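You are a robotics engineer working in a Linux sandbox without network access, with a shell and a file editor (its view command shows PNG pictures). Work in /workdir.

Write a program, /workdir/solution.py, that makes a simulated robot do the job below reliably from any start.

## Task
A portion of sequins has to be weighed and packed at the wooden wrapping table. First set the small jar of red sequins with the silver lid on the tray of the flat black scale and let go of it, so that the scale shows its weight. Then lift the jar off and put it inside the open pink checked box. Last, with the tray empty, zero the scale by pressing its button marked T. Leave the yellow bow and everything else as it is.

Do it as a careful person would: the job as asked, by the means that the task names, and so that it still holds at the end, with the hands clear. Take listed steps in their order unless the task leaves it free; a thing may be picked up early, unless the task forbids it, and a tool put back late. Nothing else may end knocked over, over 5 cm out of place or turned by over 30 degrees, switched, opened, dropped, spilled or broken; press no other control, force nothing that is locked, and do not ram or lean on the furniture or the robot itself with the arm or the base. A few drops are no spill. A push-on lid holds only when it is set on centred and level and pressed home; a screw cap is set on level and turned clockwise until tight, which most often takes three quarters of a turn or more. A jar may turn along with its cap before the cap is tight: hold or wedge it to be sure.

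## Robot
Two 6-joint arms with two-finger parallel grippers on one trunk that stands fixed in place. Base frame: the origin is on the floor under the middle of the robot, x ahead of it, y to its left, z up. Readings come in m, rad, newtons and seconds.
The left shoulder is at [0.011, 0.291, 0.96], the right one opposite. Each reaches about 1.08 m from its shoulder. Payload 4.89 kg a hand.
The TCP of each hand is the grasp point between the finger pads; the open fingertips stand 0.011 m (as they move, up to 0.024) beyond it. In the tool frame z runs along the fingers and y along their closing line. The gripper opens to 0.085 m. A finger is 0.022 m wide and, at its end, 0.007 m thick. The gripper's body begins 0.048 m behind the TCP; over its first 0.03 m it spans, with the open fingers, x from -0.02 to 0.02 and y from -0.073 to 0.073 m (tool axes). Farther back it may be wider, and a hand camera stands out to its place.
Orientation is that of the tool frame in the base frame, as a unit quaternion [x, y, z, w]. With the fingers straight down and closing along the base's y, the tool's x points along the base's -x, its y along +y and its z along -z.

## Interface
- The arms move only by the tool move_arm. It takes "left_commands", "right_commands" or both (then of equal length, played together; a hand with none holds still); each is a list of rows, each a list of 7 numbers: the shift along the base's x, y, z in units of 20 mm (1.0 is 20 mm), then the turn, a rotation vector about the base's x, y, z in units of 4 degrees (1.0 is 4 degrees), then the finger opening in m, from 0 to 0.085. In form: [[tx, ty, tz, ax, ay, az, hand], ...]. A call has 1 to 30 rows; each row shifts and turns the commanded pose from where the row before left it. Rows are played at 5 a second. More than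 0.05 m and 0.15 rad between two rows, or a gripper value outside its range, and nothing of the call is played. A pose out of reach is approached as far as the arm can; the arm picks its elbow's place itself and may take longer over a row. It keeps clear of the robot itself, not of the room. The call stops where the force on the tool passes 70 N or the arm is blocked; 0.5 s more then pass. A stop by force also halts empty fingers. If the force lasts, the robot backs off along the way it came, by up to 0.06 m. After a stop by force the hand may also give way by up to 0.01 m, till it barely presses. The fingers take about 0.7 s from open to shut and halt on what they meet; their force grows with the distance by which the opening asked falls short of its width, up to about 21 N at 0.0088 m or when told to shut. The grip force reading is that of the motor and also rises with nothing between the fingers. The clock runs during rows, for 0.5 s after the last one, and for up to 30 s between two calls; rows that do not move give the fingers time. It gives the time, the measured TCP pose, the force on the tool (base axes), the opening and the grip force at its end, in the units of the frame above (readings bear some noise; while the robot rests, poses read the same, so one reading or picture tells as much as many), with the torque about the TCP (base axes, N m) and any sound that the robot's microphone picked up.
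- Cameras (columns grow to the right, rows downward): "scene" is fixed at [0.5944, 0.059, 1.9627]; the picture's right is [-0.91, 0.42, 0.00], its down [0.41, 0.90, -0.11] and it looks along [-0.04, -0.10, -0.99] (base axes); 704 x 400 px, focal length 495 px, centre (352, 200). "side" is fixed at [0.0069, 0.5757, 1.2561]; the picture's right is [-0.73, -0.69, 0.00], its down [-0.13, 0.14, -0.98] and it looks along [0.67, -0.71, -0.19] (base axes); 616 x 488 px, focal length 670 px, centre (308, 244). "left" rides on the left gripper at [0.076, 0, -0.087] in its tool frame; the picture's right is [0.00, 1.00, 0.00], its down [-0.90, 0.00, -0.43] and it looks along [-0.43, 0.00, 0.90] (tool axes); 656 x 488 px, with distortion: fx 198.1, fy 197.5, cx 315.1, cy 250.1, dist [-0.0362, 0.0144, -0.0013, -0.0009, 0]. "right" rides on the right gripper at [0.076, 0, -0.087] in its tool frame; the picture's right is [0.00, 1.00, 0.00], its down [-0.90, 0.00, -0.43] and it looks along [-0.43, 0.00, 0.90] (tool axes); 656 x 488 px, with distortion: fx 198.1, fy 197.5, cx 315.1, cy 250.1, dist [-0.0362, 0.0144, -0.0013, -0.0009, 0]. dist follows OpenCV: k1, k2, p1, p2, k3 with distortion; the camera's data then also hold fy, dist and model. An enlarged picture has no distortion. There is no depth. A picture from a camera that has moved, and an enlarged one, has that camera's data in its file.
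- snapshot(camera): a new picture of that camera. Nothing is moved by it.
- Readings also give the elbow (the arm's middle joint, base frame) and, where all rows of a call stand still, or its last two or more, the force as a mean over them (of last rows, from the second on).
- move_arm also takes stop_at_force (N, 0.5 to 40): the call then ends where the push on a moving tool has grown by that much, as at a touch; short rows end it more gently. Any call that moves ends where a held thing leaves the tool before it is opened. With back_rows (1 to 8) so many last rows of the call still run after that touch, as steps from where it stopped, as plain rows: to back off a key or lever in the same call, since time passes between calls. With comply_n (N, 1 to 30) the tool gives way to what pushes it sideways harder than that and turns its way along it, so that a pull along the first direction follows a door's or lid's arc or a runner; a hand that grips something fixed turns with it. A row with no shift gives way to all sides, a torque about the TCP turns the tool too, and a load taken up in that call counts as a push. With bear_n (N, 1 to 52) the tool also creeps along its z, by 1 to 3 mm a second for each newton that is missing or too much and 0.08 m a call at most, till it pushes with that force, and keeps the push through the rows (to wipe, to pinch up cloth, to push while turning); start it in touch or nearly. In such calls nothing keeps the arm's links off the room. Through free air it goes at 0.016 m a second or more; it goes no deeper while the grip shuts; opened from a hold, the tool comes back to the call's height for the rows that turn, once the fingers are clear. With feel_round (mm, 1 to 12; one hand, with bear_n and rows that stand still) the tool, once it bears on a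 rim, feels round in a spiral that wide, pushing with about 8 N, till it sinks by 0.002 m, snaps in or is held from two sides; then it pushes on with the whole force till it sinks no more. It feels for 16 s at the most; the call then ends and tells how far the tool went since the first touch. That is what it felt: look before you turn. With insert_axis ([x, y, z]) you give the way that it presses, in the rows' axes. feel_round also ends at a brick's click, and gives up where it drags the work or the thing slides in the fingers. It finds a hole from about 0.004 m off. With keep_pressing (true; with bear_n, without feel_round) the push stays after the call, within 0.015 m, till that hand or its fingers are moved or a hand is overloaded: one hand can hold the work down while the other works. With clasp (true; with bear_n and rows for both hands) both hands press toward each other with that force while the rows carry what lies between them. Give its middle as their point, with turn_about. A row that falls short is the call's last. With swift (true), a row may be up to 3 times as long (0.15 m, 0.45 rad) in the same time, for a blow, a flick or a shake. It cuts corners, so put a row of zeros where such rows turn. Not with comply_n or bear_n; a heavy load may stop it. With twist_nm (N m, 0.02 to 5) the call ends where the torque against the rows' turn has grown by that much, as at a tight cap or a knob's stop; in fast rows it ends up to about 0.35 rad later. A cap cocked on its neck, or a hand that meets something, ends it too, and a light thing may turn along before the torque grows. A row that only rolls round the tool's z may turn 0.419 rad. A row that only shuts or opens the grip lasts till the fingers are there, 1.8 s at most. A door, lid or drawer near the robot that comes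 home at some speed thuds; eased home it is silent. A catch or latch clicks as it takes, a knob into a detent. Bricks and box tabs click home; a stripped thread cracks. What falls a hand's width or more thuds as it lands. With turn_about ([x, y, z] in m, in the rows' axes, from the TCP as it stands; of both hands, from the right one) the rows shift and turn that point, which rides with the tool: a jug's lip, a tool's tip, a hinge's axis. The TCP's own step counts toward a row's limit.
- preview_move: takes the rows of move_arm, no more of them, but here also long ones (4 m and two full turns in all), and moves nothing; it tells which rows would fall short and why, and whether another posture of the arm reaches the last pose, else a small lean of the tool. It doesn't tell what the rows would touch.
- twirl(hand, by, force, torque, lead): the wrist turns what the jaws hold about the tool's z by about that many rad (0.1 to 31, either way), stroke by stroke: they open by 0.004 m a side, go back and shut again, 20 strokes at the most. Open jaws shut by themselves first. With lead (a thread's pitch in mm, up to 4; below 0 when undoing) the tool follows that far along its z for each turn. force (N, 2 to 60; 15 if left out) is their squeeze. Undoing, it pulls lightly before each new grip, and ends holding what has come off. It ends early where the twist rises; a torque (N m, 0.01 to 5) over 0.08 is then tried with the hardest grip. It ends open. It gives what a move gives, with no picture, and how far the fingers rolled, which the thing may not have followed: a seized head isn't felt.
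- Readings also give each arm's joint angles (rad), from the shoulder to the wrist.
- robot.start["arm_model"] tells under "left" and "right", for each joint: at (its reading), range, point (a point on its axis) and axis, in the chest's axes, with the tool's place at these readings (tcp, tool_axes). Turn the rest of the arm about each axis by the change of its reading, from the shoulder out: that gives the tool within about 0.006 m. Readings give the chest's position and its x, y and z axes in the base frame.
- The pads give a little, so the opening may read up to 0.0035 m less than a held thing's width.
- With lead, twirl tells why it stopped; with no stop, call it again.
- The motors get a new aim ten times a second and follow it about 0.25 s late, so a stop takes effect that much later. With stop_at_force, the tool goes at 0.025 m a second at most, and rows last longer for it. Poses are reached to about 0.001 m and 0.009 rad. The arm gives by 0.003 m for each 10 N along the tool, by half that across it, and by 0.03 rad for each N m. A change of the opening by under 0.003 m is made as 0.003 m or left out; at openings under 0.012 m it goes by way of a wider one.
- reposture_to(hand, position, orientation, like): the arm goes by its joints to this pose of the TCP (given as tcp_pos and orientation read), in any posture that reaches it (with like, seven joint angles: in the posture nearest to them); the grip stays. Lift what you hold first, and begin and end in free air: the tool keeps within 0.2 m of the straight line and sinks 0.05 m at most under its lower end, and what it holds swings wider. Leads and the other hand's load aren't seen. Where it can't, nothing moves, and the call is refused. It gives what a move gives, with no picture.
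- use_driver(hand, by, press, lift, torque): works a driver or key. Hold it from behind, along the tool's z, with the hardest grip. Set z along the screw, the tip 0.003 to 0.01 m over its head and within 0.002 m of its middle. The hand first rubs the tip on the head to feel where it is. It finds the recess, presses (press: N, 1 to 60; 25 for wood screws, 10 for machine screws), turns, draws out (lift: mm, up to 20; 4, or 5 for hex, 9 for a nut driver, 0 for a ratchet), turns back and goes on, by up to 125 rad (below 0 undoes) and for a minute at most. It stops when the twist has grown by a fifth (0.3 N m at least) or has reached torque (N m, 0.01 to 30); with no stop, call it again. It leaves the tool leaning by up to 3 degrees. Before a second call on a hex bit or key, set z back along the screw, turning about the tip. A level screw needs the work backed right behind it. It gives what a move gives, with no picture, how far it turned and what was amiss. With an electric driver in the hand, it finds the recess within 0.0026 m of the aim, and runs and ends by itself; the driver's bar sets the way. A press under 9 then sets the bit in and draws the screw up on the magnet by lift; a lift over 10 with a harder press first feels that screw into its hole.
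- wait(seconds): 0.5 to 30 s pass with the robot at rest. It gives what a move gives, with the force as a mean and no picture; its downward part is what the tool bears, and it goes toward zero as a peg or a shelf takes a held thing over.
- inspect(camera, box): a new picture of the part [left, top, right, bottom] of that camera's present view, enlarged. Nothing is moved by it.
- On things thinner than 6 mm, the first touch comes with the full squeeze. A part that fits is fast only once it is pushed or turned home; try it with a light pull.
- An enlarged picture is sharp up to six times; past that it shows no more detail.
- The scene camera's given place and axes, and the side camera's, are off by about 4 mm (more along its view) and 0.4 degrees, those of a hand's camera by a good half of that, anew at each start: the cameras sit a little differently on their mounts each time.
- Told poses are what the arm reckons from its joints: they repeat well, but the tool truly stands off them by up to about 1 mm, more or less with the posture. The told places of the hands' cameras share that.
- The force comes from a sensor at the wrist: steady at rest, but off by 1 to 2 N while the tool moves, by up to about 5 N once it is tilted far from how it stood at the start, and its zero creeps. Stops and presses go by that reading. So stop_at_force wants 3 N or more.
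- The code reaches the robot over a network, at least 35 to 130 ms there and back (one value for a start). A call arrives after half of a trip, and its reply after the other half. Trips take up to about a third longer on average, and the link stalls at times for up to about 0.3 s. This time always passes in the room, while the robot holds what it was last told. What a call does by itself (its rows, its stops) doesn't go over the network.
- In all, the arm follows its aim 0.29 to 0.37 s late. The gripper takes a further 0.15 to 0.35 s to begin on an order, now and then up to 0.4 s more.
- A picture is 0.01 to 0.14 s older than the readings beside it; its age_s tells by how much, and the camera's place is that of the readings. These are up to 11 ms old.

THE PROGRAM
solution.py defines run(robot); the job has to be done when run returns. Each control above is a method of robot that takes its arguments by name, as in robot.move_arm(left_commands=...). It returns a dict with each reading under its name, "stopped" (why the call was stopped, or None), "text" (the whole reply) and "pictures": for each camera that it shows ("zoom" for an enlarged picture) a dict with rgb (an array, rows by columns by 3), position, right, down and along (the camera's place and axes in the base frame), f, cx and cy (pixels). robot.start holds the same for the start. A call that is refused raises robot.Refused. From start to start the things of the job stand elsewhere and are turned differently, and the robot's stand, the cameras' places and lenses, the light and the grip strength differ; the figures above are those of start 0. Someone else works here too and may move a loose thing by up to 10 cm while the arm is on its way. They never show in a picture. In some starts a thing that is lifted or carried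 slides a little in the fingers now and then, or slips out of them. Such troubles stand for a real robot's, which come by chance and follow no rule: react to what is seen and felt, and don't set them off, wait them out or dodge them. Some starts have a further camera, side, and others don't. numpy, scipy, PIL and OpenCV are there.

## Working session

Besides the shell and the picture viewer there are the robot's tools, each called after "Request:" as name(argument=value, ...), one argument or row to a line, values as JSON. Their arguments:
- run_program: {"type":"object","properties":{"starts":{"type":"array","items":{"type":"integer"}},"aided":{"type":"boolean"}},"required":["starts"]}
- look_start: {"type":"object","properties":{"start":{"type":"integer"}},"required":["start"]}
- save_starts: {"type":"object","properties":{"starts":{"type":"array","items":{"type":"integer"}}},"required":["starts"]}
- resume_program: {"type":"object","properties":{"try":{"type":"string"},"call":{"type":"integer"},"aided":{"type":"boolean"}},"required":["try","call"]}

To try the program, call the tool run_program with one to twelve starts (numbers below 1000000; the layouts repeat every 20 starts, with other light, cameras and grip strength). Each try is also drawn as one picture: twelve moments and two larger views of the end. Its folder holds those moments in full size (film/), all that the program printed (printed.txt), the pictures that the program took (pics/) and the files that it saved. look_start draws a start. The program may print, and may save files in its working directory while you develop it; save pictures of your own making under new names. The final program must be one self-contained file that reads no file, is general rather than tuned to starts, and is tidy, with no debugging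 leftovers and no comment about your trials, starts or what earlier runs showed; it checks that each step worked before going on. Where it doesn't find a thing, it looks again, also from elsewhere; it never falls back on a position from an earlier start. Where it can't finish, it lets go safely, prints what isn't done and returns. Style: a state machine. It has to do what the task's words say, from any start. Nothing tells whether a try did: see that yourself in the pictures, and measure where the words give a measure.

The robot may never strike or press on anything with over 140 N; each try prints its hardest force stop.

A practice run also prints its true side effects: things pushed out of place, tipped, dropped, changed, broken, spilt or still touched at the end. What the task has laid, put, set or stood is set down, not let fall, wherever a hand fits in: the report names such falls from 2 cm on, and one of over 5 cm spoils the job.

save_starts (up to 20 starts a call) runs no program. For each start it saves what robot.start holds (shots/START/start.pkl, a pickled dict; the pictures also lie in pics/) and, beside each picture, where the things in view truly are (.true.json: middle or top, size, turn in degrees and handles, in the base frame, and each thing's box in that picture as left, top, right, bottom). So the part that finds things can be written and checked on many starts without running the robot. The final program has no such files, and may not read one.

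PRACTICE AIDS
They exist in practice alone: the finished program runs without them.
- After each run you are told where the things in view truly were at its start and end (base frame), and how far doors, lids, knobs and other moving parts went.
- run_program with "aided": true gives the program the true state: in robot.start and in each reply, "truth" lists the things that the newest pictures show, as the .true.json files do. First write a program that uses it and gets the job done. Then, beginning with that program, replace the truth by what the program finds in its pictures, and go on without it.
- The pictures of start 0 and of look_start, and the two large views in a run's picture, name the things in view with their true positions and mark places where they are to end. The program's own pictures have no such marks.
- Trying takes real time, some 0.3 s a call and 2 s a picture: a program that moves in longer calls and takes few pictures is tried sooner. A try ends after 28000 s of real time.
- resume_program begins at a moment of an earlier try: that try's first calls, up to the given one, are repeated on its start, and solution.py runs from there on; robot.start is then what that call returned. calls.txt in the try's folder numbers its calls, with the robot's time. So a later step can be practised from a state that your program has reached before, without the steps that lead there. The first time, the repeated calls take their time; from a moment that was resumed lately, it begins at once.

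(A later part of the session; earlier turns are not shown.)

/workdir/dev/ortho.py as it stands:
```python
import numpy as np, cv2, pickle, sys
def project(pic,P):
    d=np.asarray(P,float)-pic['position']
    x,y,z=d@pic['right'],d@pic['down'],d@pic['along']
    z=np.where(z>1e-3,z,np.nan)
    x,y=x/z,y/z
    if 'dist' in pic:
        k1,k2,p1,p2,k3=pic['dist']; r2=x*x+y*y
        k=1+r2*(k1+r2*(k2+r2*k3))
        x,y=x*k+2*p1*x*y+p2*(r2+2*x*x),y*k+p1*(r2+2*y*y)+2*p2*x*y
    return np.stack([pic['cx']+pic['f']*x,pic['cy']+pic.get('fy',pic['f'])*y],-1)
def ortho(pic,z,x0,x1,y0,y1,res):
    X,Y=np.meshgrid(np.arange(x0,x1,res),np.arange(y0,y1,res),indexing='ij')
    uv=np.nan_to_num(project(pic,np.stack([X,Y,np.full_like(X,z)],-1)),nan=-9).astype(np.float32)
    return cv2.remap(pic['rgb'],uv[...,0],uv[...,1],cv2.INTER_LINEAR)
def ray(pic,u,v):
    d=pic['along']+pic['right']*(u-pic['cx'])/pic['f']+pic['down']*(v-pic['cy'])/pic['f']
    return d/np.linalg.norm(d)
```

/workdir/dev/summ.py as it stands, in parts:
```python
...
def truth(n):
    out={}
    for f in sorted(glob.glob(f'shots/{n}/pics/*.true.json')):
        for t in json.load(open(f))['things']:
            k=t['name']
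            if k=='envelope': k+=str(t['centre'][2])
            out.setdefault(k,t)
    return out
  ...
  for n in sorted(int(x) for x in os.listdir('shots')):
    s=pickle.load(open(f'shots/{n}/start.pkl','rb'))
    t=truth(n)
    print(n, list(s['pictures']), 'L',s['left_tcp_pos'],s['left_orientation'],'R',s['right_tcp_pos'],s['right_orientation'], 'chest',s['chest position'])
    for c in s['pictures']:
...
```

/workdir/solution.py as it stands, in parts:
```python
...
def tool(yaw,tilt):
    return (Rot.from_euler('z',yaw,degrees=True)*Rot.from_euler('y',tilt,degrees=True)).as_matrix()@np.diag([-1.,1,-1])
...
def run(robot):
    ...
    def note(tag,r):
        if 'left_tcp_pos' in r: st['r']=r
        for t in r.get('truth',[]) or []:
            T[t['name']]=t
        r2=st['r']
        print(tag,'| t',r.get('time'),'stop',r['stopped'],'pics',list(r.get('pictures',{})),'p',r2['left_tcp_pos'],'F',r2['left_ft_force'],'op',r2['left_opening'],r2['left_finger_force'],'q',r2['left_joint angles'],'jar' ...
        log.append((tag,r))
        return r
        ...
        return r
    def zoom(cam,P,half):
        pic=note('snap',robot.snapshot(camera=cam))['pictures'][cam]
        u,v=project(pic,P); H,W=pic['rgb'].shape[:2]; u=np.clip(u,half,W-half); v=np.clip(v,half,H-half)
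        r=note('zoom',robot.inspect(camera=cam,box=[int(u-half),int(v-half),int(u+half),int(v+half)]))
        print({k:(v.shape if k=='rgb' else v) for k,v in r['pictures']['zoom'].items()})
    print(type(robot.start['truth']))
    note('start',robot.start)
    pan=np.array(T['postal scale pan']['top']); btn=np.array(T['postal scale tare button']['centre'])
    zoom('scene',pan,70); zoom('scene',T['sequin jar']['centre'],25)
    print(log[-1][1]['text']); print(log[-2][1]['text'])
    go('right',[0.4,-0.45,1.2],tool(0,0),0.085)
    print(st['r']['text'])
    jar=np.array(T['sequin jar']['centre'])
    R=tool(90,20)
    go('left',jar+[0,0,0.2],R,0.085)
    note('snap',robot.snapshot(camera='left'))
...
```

```bash
cd /workdir; python3 - <<'E'
import sys; sys.path.insert(0,'dev')
from ortho import *; from summ import truth
import os
np.set_printoptions(precision=0,suppress=True,linewidth=200)
ns=sorted(int(x) for x in os.listdir('shots'))
def hsv(c): return cv2.cvtColor(np.float32(c)[None,None]/255,cv2.COLOR_RGB2HSV)[0,0]*[1,100,100]
tiles=[]
for n in ns:
    s=pickle.load(open(f'shots/{n}/start.pkl','rb')); t=truth(n); p=s['pictures']['scene']
    j=t['sequin jar']['centre']; b=t['bow box']['centre']; pan=t['postal scale pan']['top']
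    def patch(x,y,z,h): return np.median(ortho(p,z,x-h,x+h,y-h,y+h,0.002).reshape(-1,3),0)
    a=np.radians(t['bow box']['yaw']); 
    if n%3==0: print(n,'lid',hsv(patch(j[0],j[1],.944,.012)),'table',hsv(patch(.6,pan[1]+.1,.88,.02)),'env',hsv(patch(b[0],b[1],.89,.03)),'boxfloor',hsv(patch(b[0]-np.sin(a)*.115,b[1]+np.cos(a)*.115,.885,.008)),'scale',hsv(patch(*pan,.03)),'floor',hsv(patch(.45,pan[1],.88,.02)),'bow',hsv(patch(.84,pan[1]-.17,.9,.02)),'disp',hsv(patch(.664,pan[1]+.022,.898,.004)), j, b[:2])
    if n>=20: tiles.append(ortho(p,0.93,0.45,0.95,-0.5,0.45,0.003))
o=np.vstack([np.hstack(tiles[i:i+5]) for i in range(0,40,5)])
cv2.imwrite('dev/m1.png',o[:,:,::-1])
E
```

```text
0 lid [36.  7. 79.] table [32. 72. 48.] env [12. 13. 73.] boxfloor [355.  28.  76.] scale [38. 31. 14.] floor [22. 41. 45.] bow [43. 79. 62.] disp [65. 17. 54.] [0.556, -0.107, 0.912] [0.725, -0.213]
3 lid [25.  7. 96.] table [30. 59. 65.] env [17. 14. 85.] boxfloor [ 2. 60. 45.] scale [35. 34. 28.] floor [23. 50. 42.] bow [40. 78. 63.] disp [41. 24. 55.] [0.66, 0.083, 0.912] [0.702, -0.185]
6 lid [42.  6. 93.] table [33. 67. 60.] env [21. 12. 84.] boxfloor [ 3. 57. 47.] scale [37. 32. 22.] floor [25. 48. 43.] bow [42. 72. 70.] disp [60. 15. 66.] [0.583, 0.175, 0.912] [0.674, -0.118]
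9 lid [31. 13. 84.] table [30. 53. 66.] env [17. 15. 77.] boxfloor [ 0. 50. 51.] scale [37. 31. 16.] floor [25. 44. 43.] bow [41. 86. 48.] disp [36. 28. 21.] [0.662, 0.006, 0.912] [0.641, -0.164]
12 lid [30.  8. 87.] table [32. 66. 64.] env [10. 12. 81.] boxfloor [356.  29.  83.] scale [37. 32. 16.] floor [22. 36. 60.] bow [43. 82. 67.] disp [55. 16. 63.] [0.62, 0.058, 0.912] [0.69, -0.117]
15 lid [36.  9. 89.] table [31. 65. 65.] env [19. 14. 81.] boxfloor [ 4. 54. 58.] scale [37. 34. 18.] floor [24. 37. 63.] bow [42. 79. 69.] disp [60. 18. 65.] [0.587, 0.015, 0.912] [0.708, -0.147]
18 lid [39.  7. 97.] table [31. 48. 82.] env [20. 12. 92.] boxfloor [ 1. 31. 87.] scale [40. 30. 24.] floor [26. 36. 68.] bow [41. 63. 83.] disp [63. 10. 83.] [0.577, 0.114, 0.912] [0.679, -0.222]
21 lid [29.  7. 92.] table [31. 67. 62.] env [15. 20. 72.] boxfloor [ 3. 59. 40.] scale [32. 36. 16.] floor [23. 45. 54.] bow [39. 72. 65.] disp [50. 24. 41.] [0.585, -0.073, 0.912] [0.655, -0.291]
24 lid [37. 10. 76.] table [32. 58. 62.] env [14. 13. 73.] boxfloor [356.  29.  75.] scale [35. 24. 19.] floor [25. 44. 40.] bow [44. 82. 62.] disp [69. 13. 62.] [0.741, -0.062, 0.912] [0.752, -0.273]
27 lid [31. 11. 83.] table [30. 52. 69.] env [17. 16. 77.] boxfloor [ 1. 31. 78.] scale [36. 34. 17.] floor [25. 50. 42.] bow [42. 82. 62.] disp [52. 14. 66.] [0.555, 0.289, 0.912] [0.655, -0.079]
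30 lid [33.  5. 94.] table [30. 54. 66.] env [13. 13. 82.] boxfloor [ 1. 25. 81.] scale [35. 22. 30.] floor [21. 45. 39.] bow [42. 74. 67.] disp [53. 10. 71.] [0.593, 0.027, 0.912] [0.626, -0.28]
33 lid [43. 10. 84.] table [33. 63. 67.] env [20. 22. 69.] boxfloor [ 3. 58. 41.] scale [37. 31. 23.] floor [26. 45. 49.] bow [43. 69. 78.] disp [64. 17. 68.] [0.749, 0.003, 0.912] [0.681, -0.29]
36 lid [55.  6. 83.] table [35. 59. 65.] env [25.  8. 78.] boxfloor [ 4. 51. 57.] scale [44. 32. 18.] floor [28. 44. 49.] bow [45. 78. 64.] disp [67. 18. 57.] [0.78, -0.06, 0.912] [0.727, -0.305]
39 lid [60.  0. 92.] table [31. 62. 58.] env [10.  9. 80.] boxfloor [354.  24.  81.] scale [33. 26. 27.] floor [23. 44. 42.] bow [41. 70. 65.] disp [53. 11. 65.] [0.623, 0.064, 0.912] [0.631, -0.139]
1041 lid [38.  6. 73.] table [30. 54. 57.] env [19. 27. 54.] boxfloor [ 4. 61. 35.] scale [35. 36. 13.] floor [25. 51. 33.] bow [42. 78. 51.] disp [57. 13. 55.] [0.585, -0.073, 0.912] [0.655, -0.291]
1044 lid [39. 12. 73.] table [33. 69. 55.] env [10. 12. 74.] boxfloor [357.  32.  72.] scale [38. 38. 11.] floor [23. 40. 48.] bow [43. 87. 52.] disp [58. 22. 48.] [0.741, -0.062, 0.912] [0.752, -0.273]
1047 lid [34. 18. 83.] table [30. 59. 75.] env [17. 16. 87.] boxfloor [ 0. 31. 89.] scale [34. 33. 16.] floor [22. 40. 62.] bow [42. 82. 76.] disp [52. 14. 65.] [0.555, 0.289, 0.912] [0.655, -0.079]
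1050 lid [37. 11. 83.] table [32. 71. 57.] env [16. 17. 78.] boxfloor [ 0. 52. 56.] scale [40. 36. 13.] floor [25. 42. 53.] bow [43. 86. 61.] disp [58. 22. 52.] [0.593, 0.027, 0.912] [0.626, -0.28]
1053 lid [37. 11. 82.] table [32. 68. 54.] env [22. 29. 62.] boxfloor [ 3. 57. 40.] scale [37. 36. 14.] floor [24. 48. 33.] bow [44. 84. 62.] disp [60. 24. 50.] [0.749, 0.003, 0.912] [0.681, -0.29]
1056 lid [60.  6. 85.] table [34. 64. 61.] env [22. 18. 72.] boxfloor [ 4. 53. 58.] scale [41. 30. 21.] floor [27. 46. 38.] bow [45. 81. 61.] disp [69. 18. 62.] [0.78, -0.06, 0.912] [0.727, -0.305]
1059 lid [33.  4. 83.] table [30. 58. 56.] env [355.   7.  75.] boxfloor [ 2. 39. 53.] scale [37. 17. 18.] floor [22. 46. 28.] bow [44. 80. 64.] disp [71. 11. 60.] [0.623, 0.064, 0.912] [0.631, -0.139]
```

View /workdir/dev/m1.png

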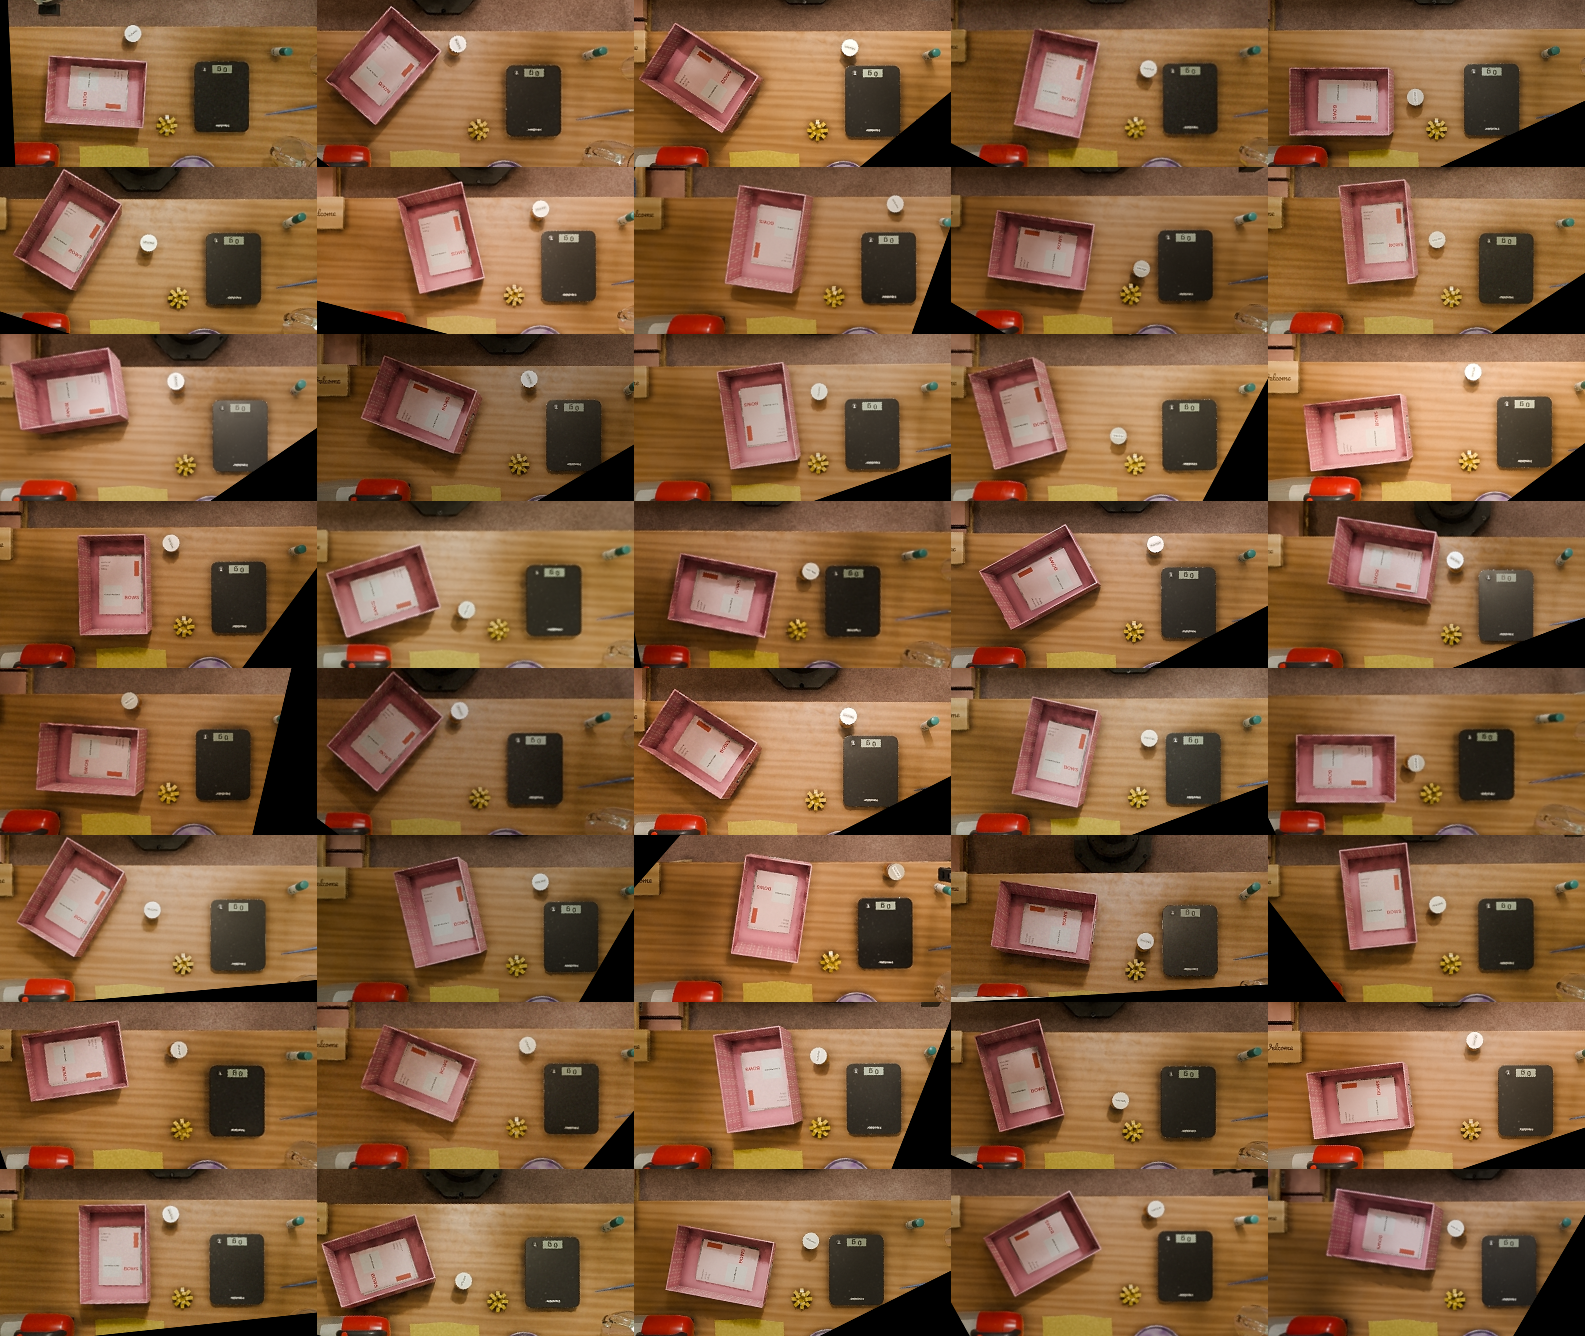

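```bash
cd /workdir; df -h . | tail -1; cat > dev/wrap.py <<'E'


# ---- development wrapper ----
import pickle as _pickle, traceback as _tb
_plain_run = run
class _Proxy:
    def __init__(self, robot):
        self._r = robot; self.start = robot.start; self.Refused = robot.Refused
        self.log = []; self.truth = {}; self._note('start', {}, robot.start)
    def _note(self, name, kw, r):
        e = {k: v for k, v in r.items() if k != 'pictures'}
        e['pictures'] = {c: dict(p, rgb=cv2.imencode('.png', p['rgb'])[1]) for c, p in r.get('pictures', {}).items()}
        for t in r.get('truth') or []:
            if t['name'] == 'envelope': continue
            old = self.truth.get(t['name'])
            self.truth[t['name']] = t
            if old and 'centre' in t and t['name'] != 'sequin jar' and np.linalg.norm(np.subtract(old['centre'], t['centre'])) > 0.004:
                print('   ## moved', t['name'], old['centre'], t['centre'], old.get('yaw'), t.get('yaw'))
        self.log.append((name, kw, e))
        if name in ('move_arm', 'wait'):
            h = 'right' if 'right_commands' in kw and 'left_commands' not in kw else 'left'
            j = self.truth.get('sequin jar', {})
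            print('   #%d %s t=%.1f %s n=%d p=%s op=%s F=%s jar=%s/%s %s %s' % (len(self.log) - 1, name[:4], r['time'], h[0], len(kw.get(h + '_commands', [])), r[h + '_tcp_pos'], r[h + '_opening'], r[h + '_ft_force'], j.get('centre'), j.get('tilt'), r.get('heard', ''), (r['stopped'] or '')[:130]))
    def __getattr__(self, name):
        def call(**kw):
            r = getattr(self._r, name)(**kw); self._note(name, kw, r); return r
        return call
def run(robot):
    p = _Proxy(robot)
    try:
        _plain_run(p)
    finally:
        _pickle.dump(p.log, open('log.pkl', 'wb'))
E
cat > dev/aided.py <<'E'
import numpy as np, cv2
from scipy.spatial.transform import Rotation

TABLE=0.88; JAR_R=0.0245; JAR_H=0.064; DEPTH=0.027; OPEN=0.085
def turn(yaw):
    c,s=np.cos(yaw),np.sin(yaw); return np.array([[c,-s],[s,c]])
def axes(pose):
    cy,sy,ct,st=np.cos(pose[3]),np.sin(pose[3]),np.cos(pose[4]),np.sin(pose[4])
    return np.array([[-cy*ct,-sy,-cy*st],[-sy*ct,cy,-sy*st],[st,0,-ct]])
def hand_balls():
    b=[(0,s*y,z,r) for s in (-1,1) for y,z,r in ((0.047,0.003,0.012),(0.05,-0.015,0.013),(0.055,-0.035,0.016),(0.054,-0.06,0.024),(0.035,-0.085,0.03))]
    b+=[(0,0,z,r) for z,r in ((-0.075,0.032),(-0.11,0.044),(-0.15,0.046),(-0.19,0.046),(-0.242,0.07))]
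    b+=[(0.082,0,-0.098,0.034),(0.05,0,-0.12,0.02)]
    return np.array(b)
BALLS=hand_balls()
class Arm:
    def __init__(self,start,name):
        m=start['arm_model'][name]; self.name=name
        pt=np.array(m['point'])+start['chest position']; ax=np.array(m['axis'])
        across=lambda v:np.linalg.norm(np.cross(v,ax[1]))
        self.base=pt[0]; self.upper=across(pt[3]-pt[1]); self.fore=across(pt[4]-pt[3])
        self.offset=(pt[5]-pt[0])@ax[1]; self.wrist=abs((pt[6]-pt[5])@ax[5])
        self.length=np.linalg.norm(np.array(m['tcp'])+start['chest position']-pt[6])+abs((pt[6]-pt[5])@ax[6])
    def posture(self,pose):
        R=axes(pose); w=pose[:3]-self.length*R[:,2]; d=w-self.base; r=np.hypot(*d[:2])
        if r<0.28: return None
        heading=np.arctan2(d[1],d[0])-np.arcsin(self.offset/r)
        if abs(pose[3]-heading)>2.9: return None
        n=np.array([-np.sin(heading),np.cos(heading),0]); a=np.cross(R[:,2],n); a/=np.linalg.norm(a)
        w1=w-self.wrist*a-self.offset*n
        c=(np.sum((w1-self.base)**2)-self.upper**2-self.fore**2)/(2*self.upper*self.fore)
        if c>np.cos(0.3): return None
        return np.arccos(max(c,-1)),w1
def clearance(pose,cols):
    P=pose[:3]+BALLS[:,:3]@axes(pose).T
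    d=P[:,None]-cols[None]; d[...,2]=np.maximum(d[...,2],0)
    return (np.linalg.norm(d,axis=2)-BALLS[:,3:]).min()
def outline(c,yaw,size,z):
    a,b=size[0]/2,size[1]/2; k=np.array([[a,b],[-a,b],[-a,-b],[a,-b],[a,b]])
    P=np.vstack([np.linspace(k[i],k[i+1],25) for i in range(4)])@turn(yaw).T+c[:2]
    return np.c_[P,np.full(len(P),z)]
def up(pose,dz): return pose+[0,0,dz,0,0]
class Job:
    def __init__(s,robot):
        s.robot=robot; s.now=robot.start; s.arms={h:Arm(robot.start,h) for h in('left','right')}
        s.yaw={'left':0.,'right':0.}
    def pose(s,h):
        R=Rotation.from_quat(s.now[h+'_orientation']).as_matrix()
        yaw=np.arctan2(-R[0,1],R[1,1]); q=s.now[h+'_joint angles']
        g=(q[6]-q[0])*(1 if h=='left' else -1)
        yaw+=2*np.pi*np.round((g-yaw)/2/np.pi)
        return np.r_[s.now[h+'_tcp_pos'],yaw,np.arctan2(R[2,0],-R[2,2])]
    def move(s,h,path,op,step=0.04,hold=0,**kw):
        a=s.pose(h); R0=Rotation.from_quat(s.now[h+'_orientation']).as_matrix(); rows=[]
        for b in np.atleast_2d(path):
            n=int(max(1,np.ceil(np.linalg.norm(b[:3]-a[:3])/step),np.ceil(np.linalg.norm(b[3:]-a[3:])/0.125)))
            for p in np.linspace(a,b,n+1)[1:]:
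                R=axes(p); rows.append([*map(float,(b-a)[:3]/n/0.02),*map(float,Rotation.from_matrix(R@R0.T).as_rotvec(degrees=True)/4),op]); R0=R
            a=b
        rows+=[[0.]*6+[op]]*hold
        for i in range(0,len(rows),30):
            s.now=s.robot.move_arm(**{h+'_commands':rows[i:i+30]},**kw)
            if s.now['stopped']: return False
        return True
    def look(s,h=None):
        s.robot.snapshot(camera='scene') if h is None else s.robot.snapshot(camera=h)
        T=s.robot.truth
        s.jar=np.array(T['sequin jar']['centre']); s.tilt=T['sequin jar']['tilt']; s.box=np.r_[T['bow box']['centre'][:2],np.radians(T['bow box']['yaw'])]
        s.pan=np.array(T['postal scale pan']['top']); s.btn=np.array(T['postal scale tare button']['centre'])
        s.cols=np.vstack([outline(s.box,s.box[2],(0.19,0.28),0.99),outline([0.84,s.pan[1]-0.17],0,(0.06,0.06),0.915),outline([0.61,s.pan[1]+0.17],0,(0.03,0.03),0.98),outline([0.75,s.pan[1]],0,(0.22,0.17),0.9)])
    def best(s,h,pts,tilt,lift,yaw0):
        out=(np.inf,None)
        for p,extra in pts:
            for yaw in np.radians(np.arange(-220,221,10)):
                pose=np.r_[p,yaw,tilt]; a=s.arms[h].posture(up(pose,lift)); b=s.arms[h].posture(pose)
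                if a is None or b is None: continue
                c=clearance(pose,s.cols)
                cost=extra+max(0,0.03-c)*150+max(0,0.6-a[0])*4+0.1*abs(yaw-yaw0)+max(0,0.008-c)*1000
                if cost<out[0]: out=(cost,pose)
        return out
    def goals(s,where):
        z=JAR_H-DEPTH
        if where=='scale': return [(s.pan+[0,0,z],0)]
        return [(np.r_[s.box[:2]+turn(s.box[2])@[u,v],0.891+z],8*np.hypot(u,v)) for u in(-0.025,0,0.025) for v in(-0.045,0,0.045)]
    def plan(s,where,hands):
        out=(np.inf,)
        for h in hands:
            for tilt in np.radians([0,12,24,34]):
                c1,p1=s.best(h,[(s.jar+[0,0,JAR_H/2-DEPTH],0)],tilt,0.09,s.pose(h)[3])
                if p1 is None: continue
                c2,p2=s.best(h,s.goals(where),tilt,0.13 if where=='box' else 0.09,p1[3])
                c=c1+c2+tilt*1.2+(0 if h==s.active else 0.3)
                if c<out[0]: out=(c,h,p1,p2)
        print('plan',where,out[0],out[1],out[2].round(3),out[3].round(3),round(clearance(out[2],s.cols),3),round(clearance(out[3],s.cols),3))
        return out[1:]
    def park(s,h):
        p=s.pose(h); q=p.copy(); q[2]=max(p[2],1.05)
        s.move(h,[q,np.array([0.40,0.46 if h=='left' else -0.46,1.16,0,0])],OPEN,step=0.045)
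    def carry(s,where):
        s.look(); h,g,d=s.plan(where,('left','right'))
        if h!=s.active: s.park(s.active)
        s.active=h
        for i in range(4):
            j=s.jar.copy(); p=s.pose(h)
            way=[up(g,0.09)]
            if np.linalg.norm(p[:2]-g[:2])>0.02 or abs(p[3]-g[3])>0.2:
                a=p.copy(); a[2]=max(a[2],1.04); b=g.copy(); b[2]=max(1.04,g[2]+0.09); way=[a,b]+way
            s.move(h,way,OPEN); s.look(); s.look(h)
            if np.linalg.norm(j-s.jar)<0.004: break
            print('   ## jar moved',j,s.jar); _,g,d=s.plan(where,(h,))
        s.move(h,up(g,0.05),OPEN,step=0.02); s.look(h)
        s.move(h,g,OPEN,step=0.005,stop_at_force=6); s.look(h)
        if np.linalg.norm(j-s.jar)>0.004:
            print('   ## jar moved late',j,s.jar); s.move(h,up(g,0.09),OPEN); return False
        s.move(h,g,0.0,hold=1); s.look(h)
        def leg(p,step):
            ok=s.move(h,p,0.0,step=step); s.look(h)
            print('      in hand',(s.jar-s.pose(h)[:3]).round(4),s.tilt)
            if not ok or s.now[h+'_opening']<0.03:
                print(s.now['text'].split('\n')[-3:]); s.robot.snapshot(camera='side'); s.robot.wait(seconds=1); s.look(h); s.look()
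                s.move(h,up(s.pose(h),0.0),OPEN,hold=2); s.move(h,up(s.pose(h),0.06),OPEN); s.look(h); s.park(h); s.look(); return False
            return True
        z=max(g[2]+0.025,TABLE+0.045+JAR_H-DEPTH)
        a=g.copy(); a[2]=z
        if not leg(a,0.02): return False
        if where=='box':
            L=np.linspace(g,d,30); L[:,2]=z
            k=max([0]+[i for i in range(30) if all(clearance(x,s.cols[:100])>0.03 and np.linalg.norm(s.cols[:100,:2]-x[:2],axis=1).min()>0.06 for x in L[:i+1])])
            if not leg(L[k],0.03): return False
            z=0.99+0.025+JAR_H-DEPTH; a=L[k].copy(); a[2]=z
            if not leg(a,0.03): return False
        b=d.copy(); b[2]=z
        box=s.box.copy()
        if not leg(b,0.03): return False
        s.look()
        if where=='box' and np.linalg.norm(box-s.box)>0.005:
            d=s.best(h,s.goals(where),g[4],0.13,d[3])[1]; b=d.copy(); b[2]=z
            if not leg(b,0.03): return False
        if where=='box' and not leg(up(d,0.025),0.02): return False
        s.move(h,up(d,-0.01),0.0,step=0.004,stop_at_force=4); s.look(h)
        p=s.pose(h); s.move(h,p,OPEN,hold=1); s.look(h)
        s.move(h,up(p,0.09 if where=='scale' else 0.13),OPEN,step=0.02); s.look(h)
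        s.now=s.robot.wait(seconds=1.5); s.look()
        return True
    def zoom(s,cam,P,half):
        pic=s.robot.start['pictures'][cam] if cam=='scene' else s.robot.snapshot(camera=cam)['pictures'][cam]
        d=P-pic['position']; z=d@pic['along']; H,W=pic['rgb'].shape[:2]; half=min(half*pic['f']/z,H/2-1)
        u=np.clip(pic['cx']+pic['f']*(d@pic['right'])/z,half,W-half); v=np.clip(pic['cy']+pic['f']*(d@pic['down'])/z,half,H-half)
        s.robot.inspect(camera=cam,box=[int(u-half),int(v-half),int(u+half),int(v+half)])
    def run(s):
        s.active='left'; s.park('right'); s.look()
        for where in('scale','box'):
            for i in range(3):
                if s.carry(where): break
                if s.tilt>20: return
            if where=='scale': s.zoom('scene',s.btn+[0,0.055,0],0.07)
        s.park(s.active); s.look(); s.zoom('scene',s.jar,0.12)
        h='left'; b=np.r_[s.btn,0,0]
        s.move(h,up(b,0.1),0.0); s.zoom(h,s.btn+[0,0.03,0],0.06)
        s.move(h,up(b,0.05),0.0,step=0.02); s.zoom(h,s.btn+[0,0.03,0],0.06)
        s.move(h,up(b,0.012),0.0,step=0.003,stop_at_force=9)
        s.move(h,up(b,0.08),0.0,step=0.02); s.now=s.robot.wait(seconds=1); s.zoom(h,s.btn+[0,0.03,0],0.06)
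        s.park(h); s.zoom('scene',s.btn+[0,0.055,0],0.07)
def run(robot): Job(robot).run()
E
python3 - <<'E'
import sys; sys.path.insert(0,'dev')
import pickle, numpy as np, aided as A, kin
s=pickle.load(open('shots/0/start.pkl','rb'))
for h in('left','right'):
    a=A.Arm(s,h); k=kin.Arm(s,h); print(vars(a))
    for pose in ([0.7,0.1,0.93,0.5,0.3],[0.7,-0.1,1.0,2.0,0.5],[0.7,-0.1,1.0,-2.0,0.5]):
        pose=np.array(pose); q0=k.at.copy(); q0[6]+=pose[3]*(1 if h=='left' else -1)
        q=k.ik(pose[:3],A.axes(pose),q0); print(np.abs(A.axes(pose)-kin.tool(*pose[3:])).max(),a.posture(pose),None if q is None else (q.round(2),k.fk(q)[2][4].round(3)))
E
cat dev/aided.py dev/wrap.py > solution.py
```

```text
/dev/vda        252G  1.8G   80G   3% /
{'name': 'left', 'base': array([0.0601, 0.4198, 0.9601]), 'upper': np.float64(0.425024123993812), 'fore': np.float64(0.3919939117904949), 'offset': np.float64(-0.13396344), 'wrist': np.float64(0.09997991999999999), 'length': np.float64(0.242043995186484)}
0.0 (np.float64(1.1459677466769302), array([0.69526174, 0.28549366, 1.1840978 ])) (array([0.21, 0.69, 0.  , 1.15, 1.61, 1.38, 0.69]), array([0.694, 0.279, 1.184]))
5.551115123125783e-17 (np.float64(1.2891727212385402), array([0.622613  , 0.16566307, 1.17435125])) (array([0.42, 0.62, 0.  , 1.29, 2.3 , 1.25, 2.49]), array([0.62 , 0.159, 1.174]))
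5.551115123125783e-17 (np.float64(0.4513379834990466), array([ 0.65492693, -0.03883688,  1.22464683])) (array([ 0.66,  1.02,  0.  ,  0.45,  1.34,  2.06, -1.31]), array([ 0.651, -0.044,  1.225]))
{'name': 'right', 'base': array([ 0.0601, -0.4202,  0.9601]), 'upper': np.float64(0.4249854691391725), 'fore': np.float64(0.3919823076621642), 'offset': np.float64(0.13394730999999996), 'wrist': np.float64(0.09994579), 'length': np.float64(0.24209135999999976)}
0.0 None None
5.551115123125783e-17 (np.float64(1.2350595768586021), array([ 0.61815803, -0.15818704,  1.21298774])) (array([ 0.44,  0.59,  0.  ,  1.24,  1.82,  2.07, -1.56]), array([ 0.615, -0.152,  1.213]))
5.551115123125783e-17 (np.float64(1.6145851496887376), array([ 0.57444447, -0.3510722 ,  1.18448644])) (array([0.13, 0.4 , 0.  , 1.61, 2.3 , 1.15, 2.19]), array([ 0.573, -0.344,  1.184]))
```

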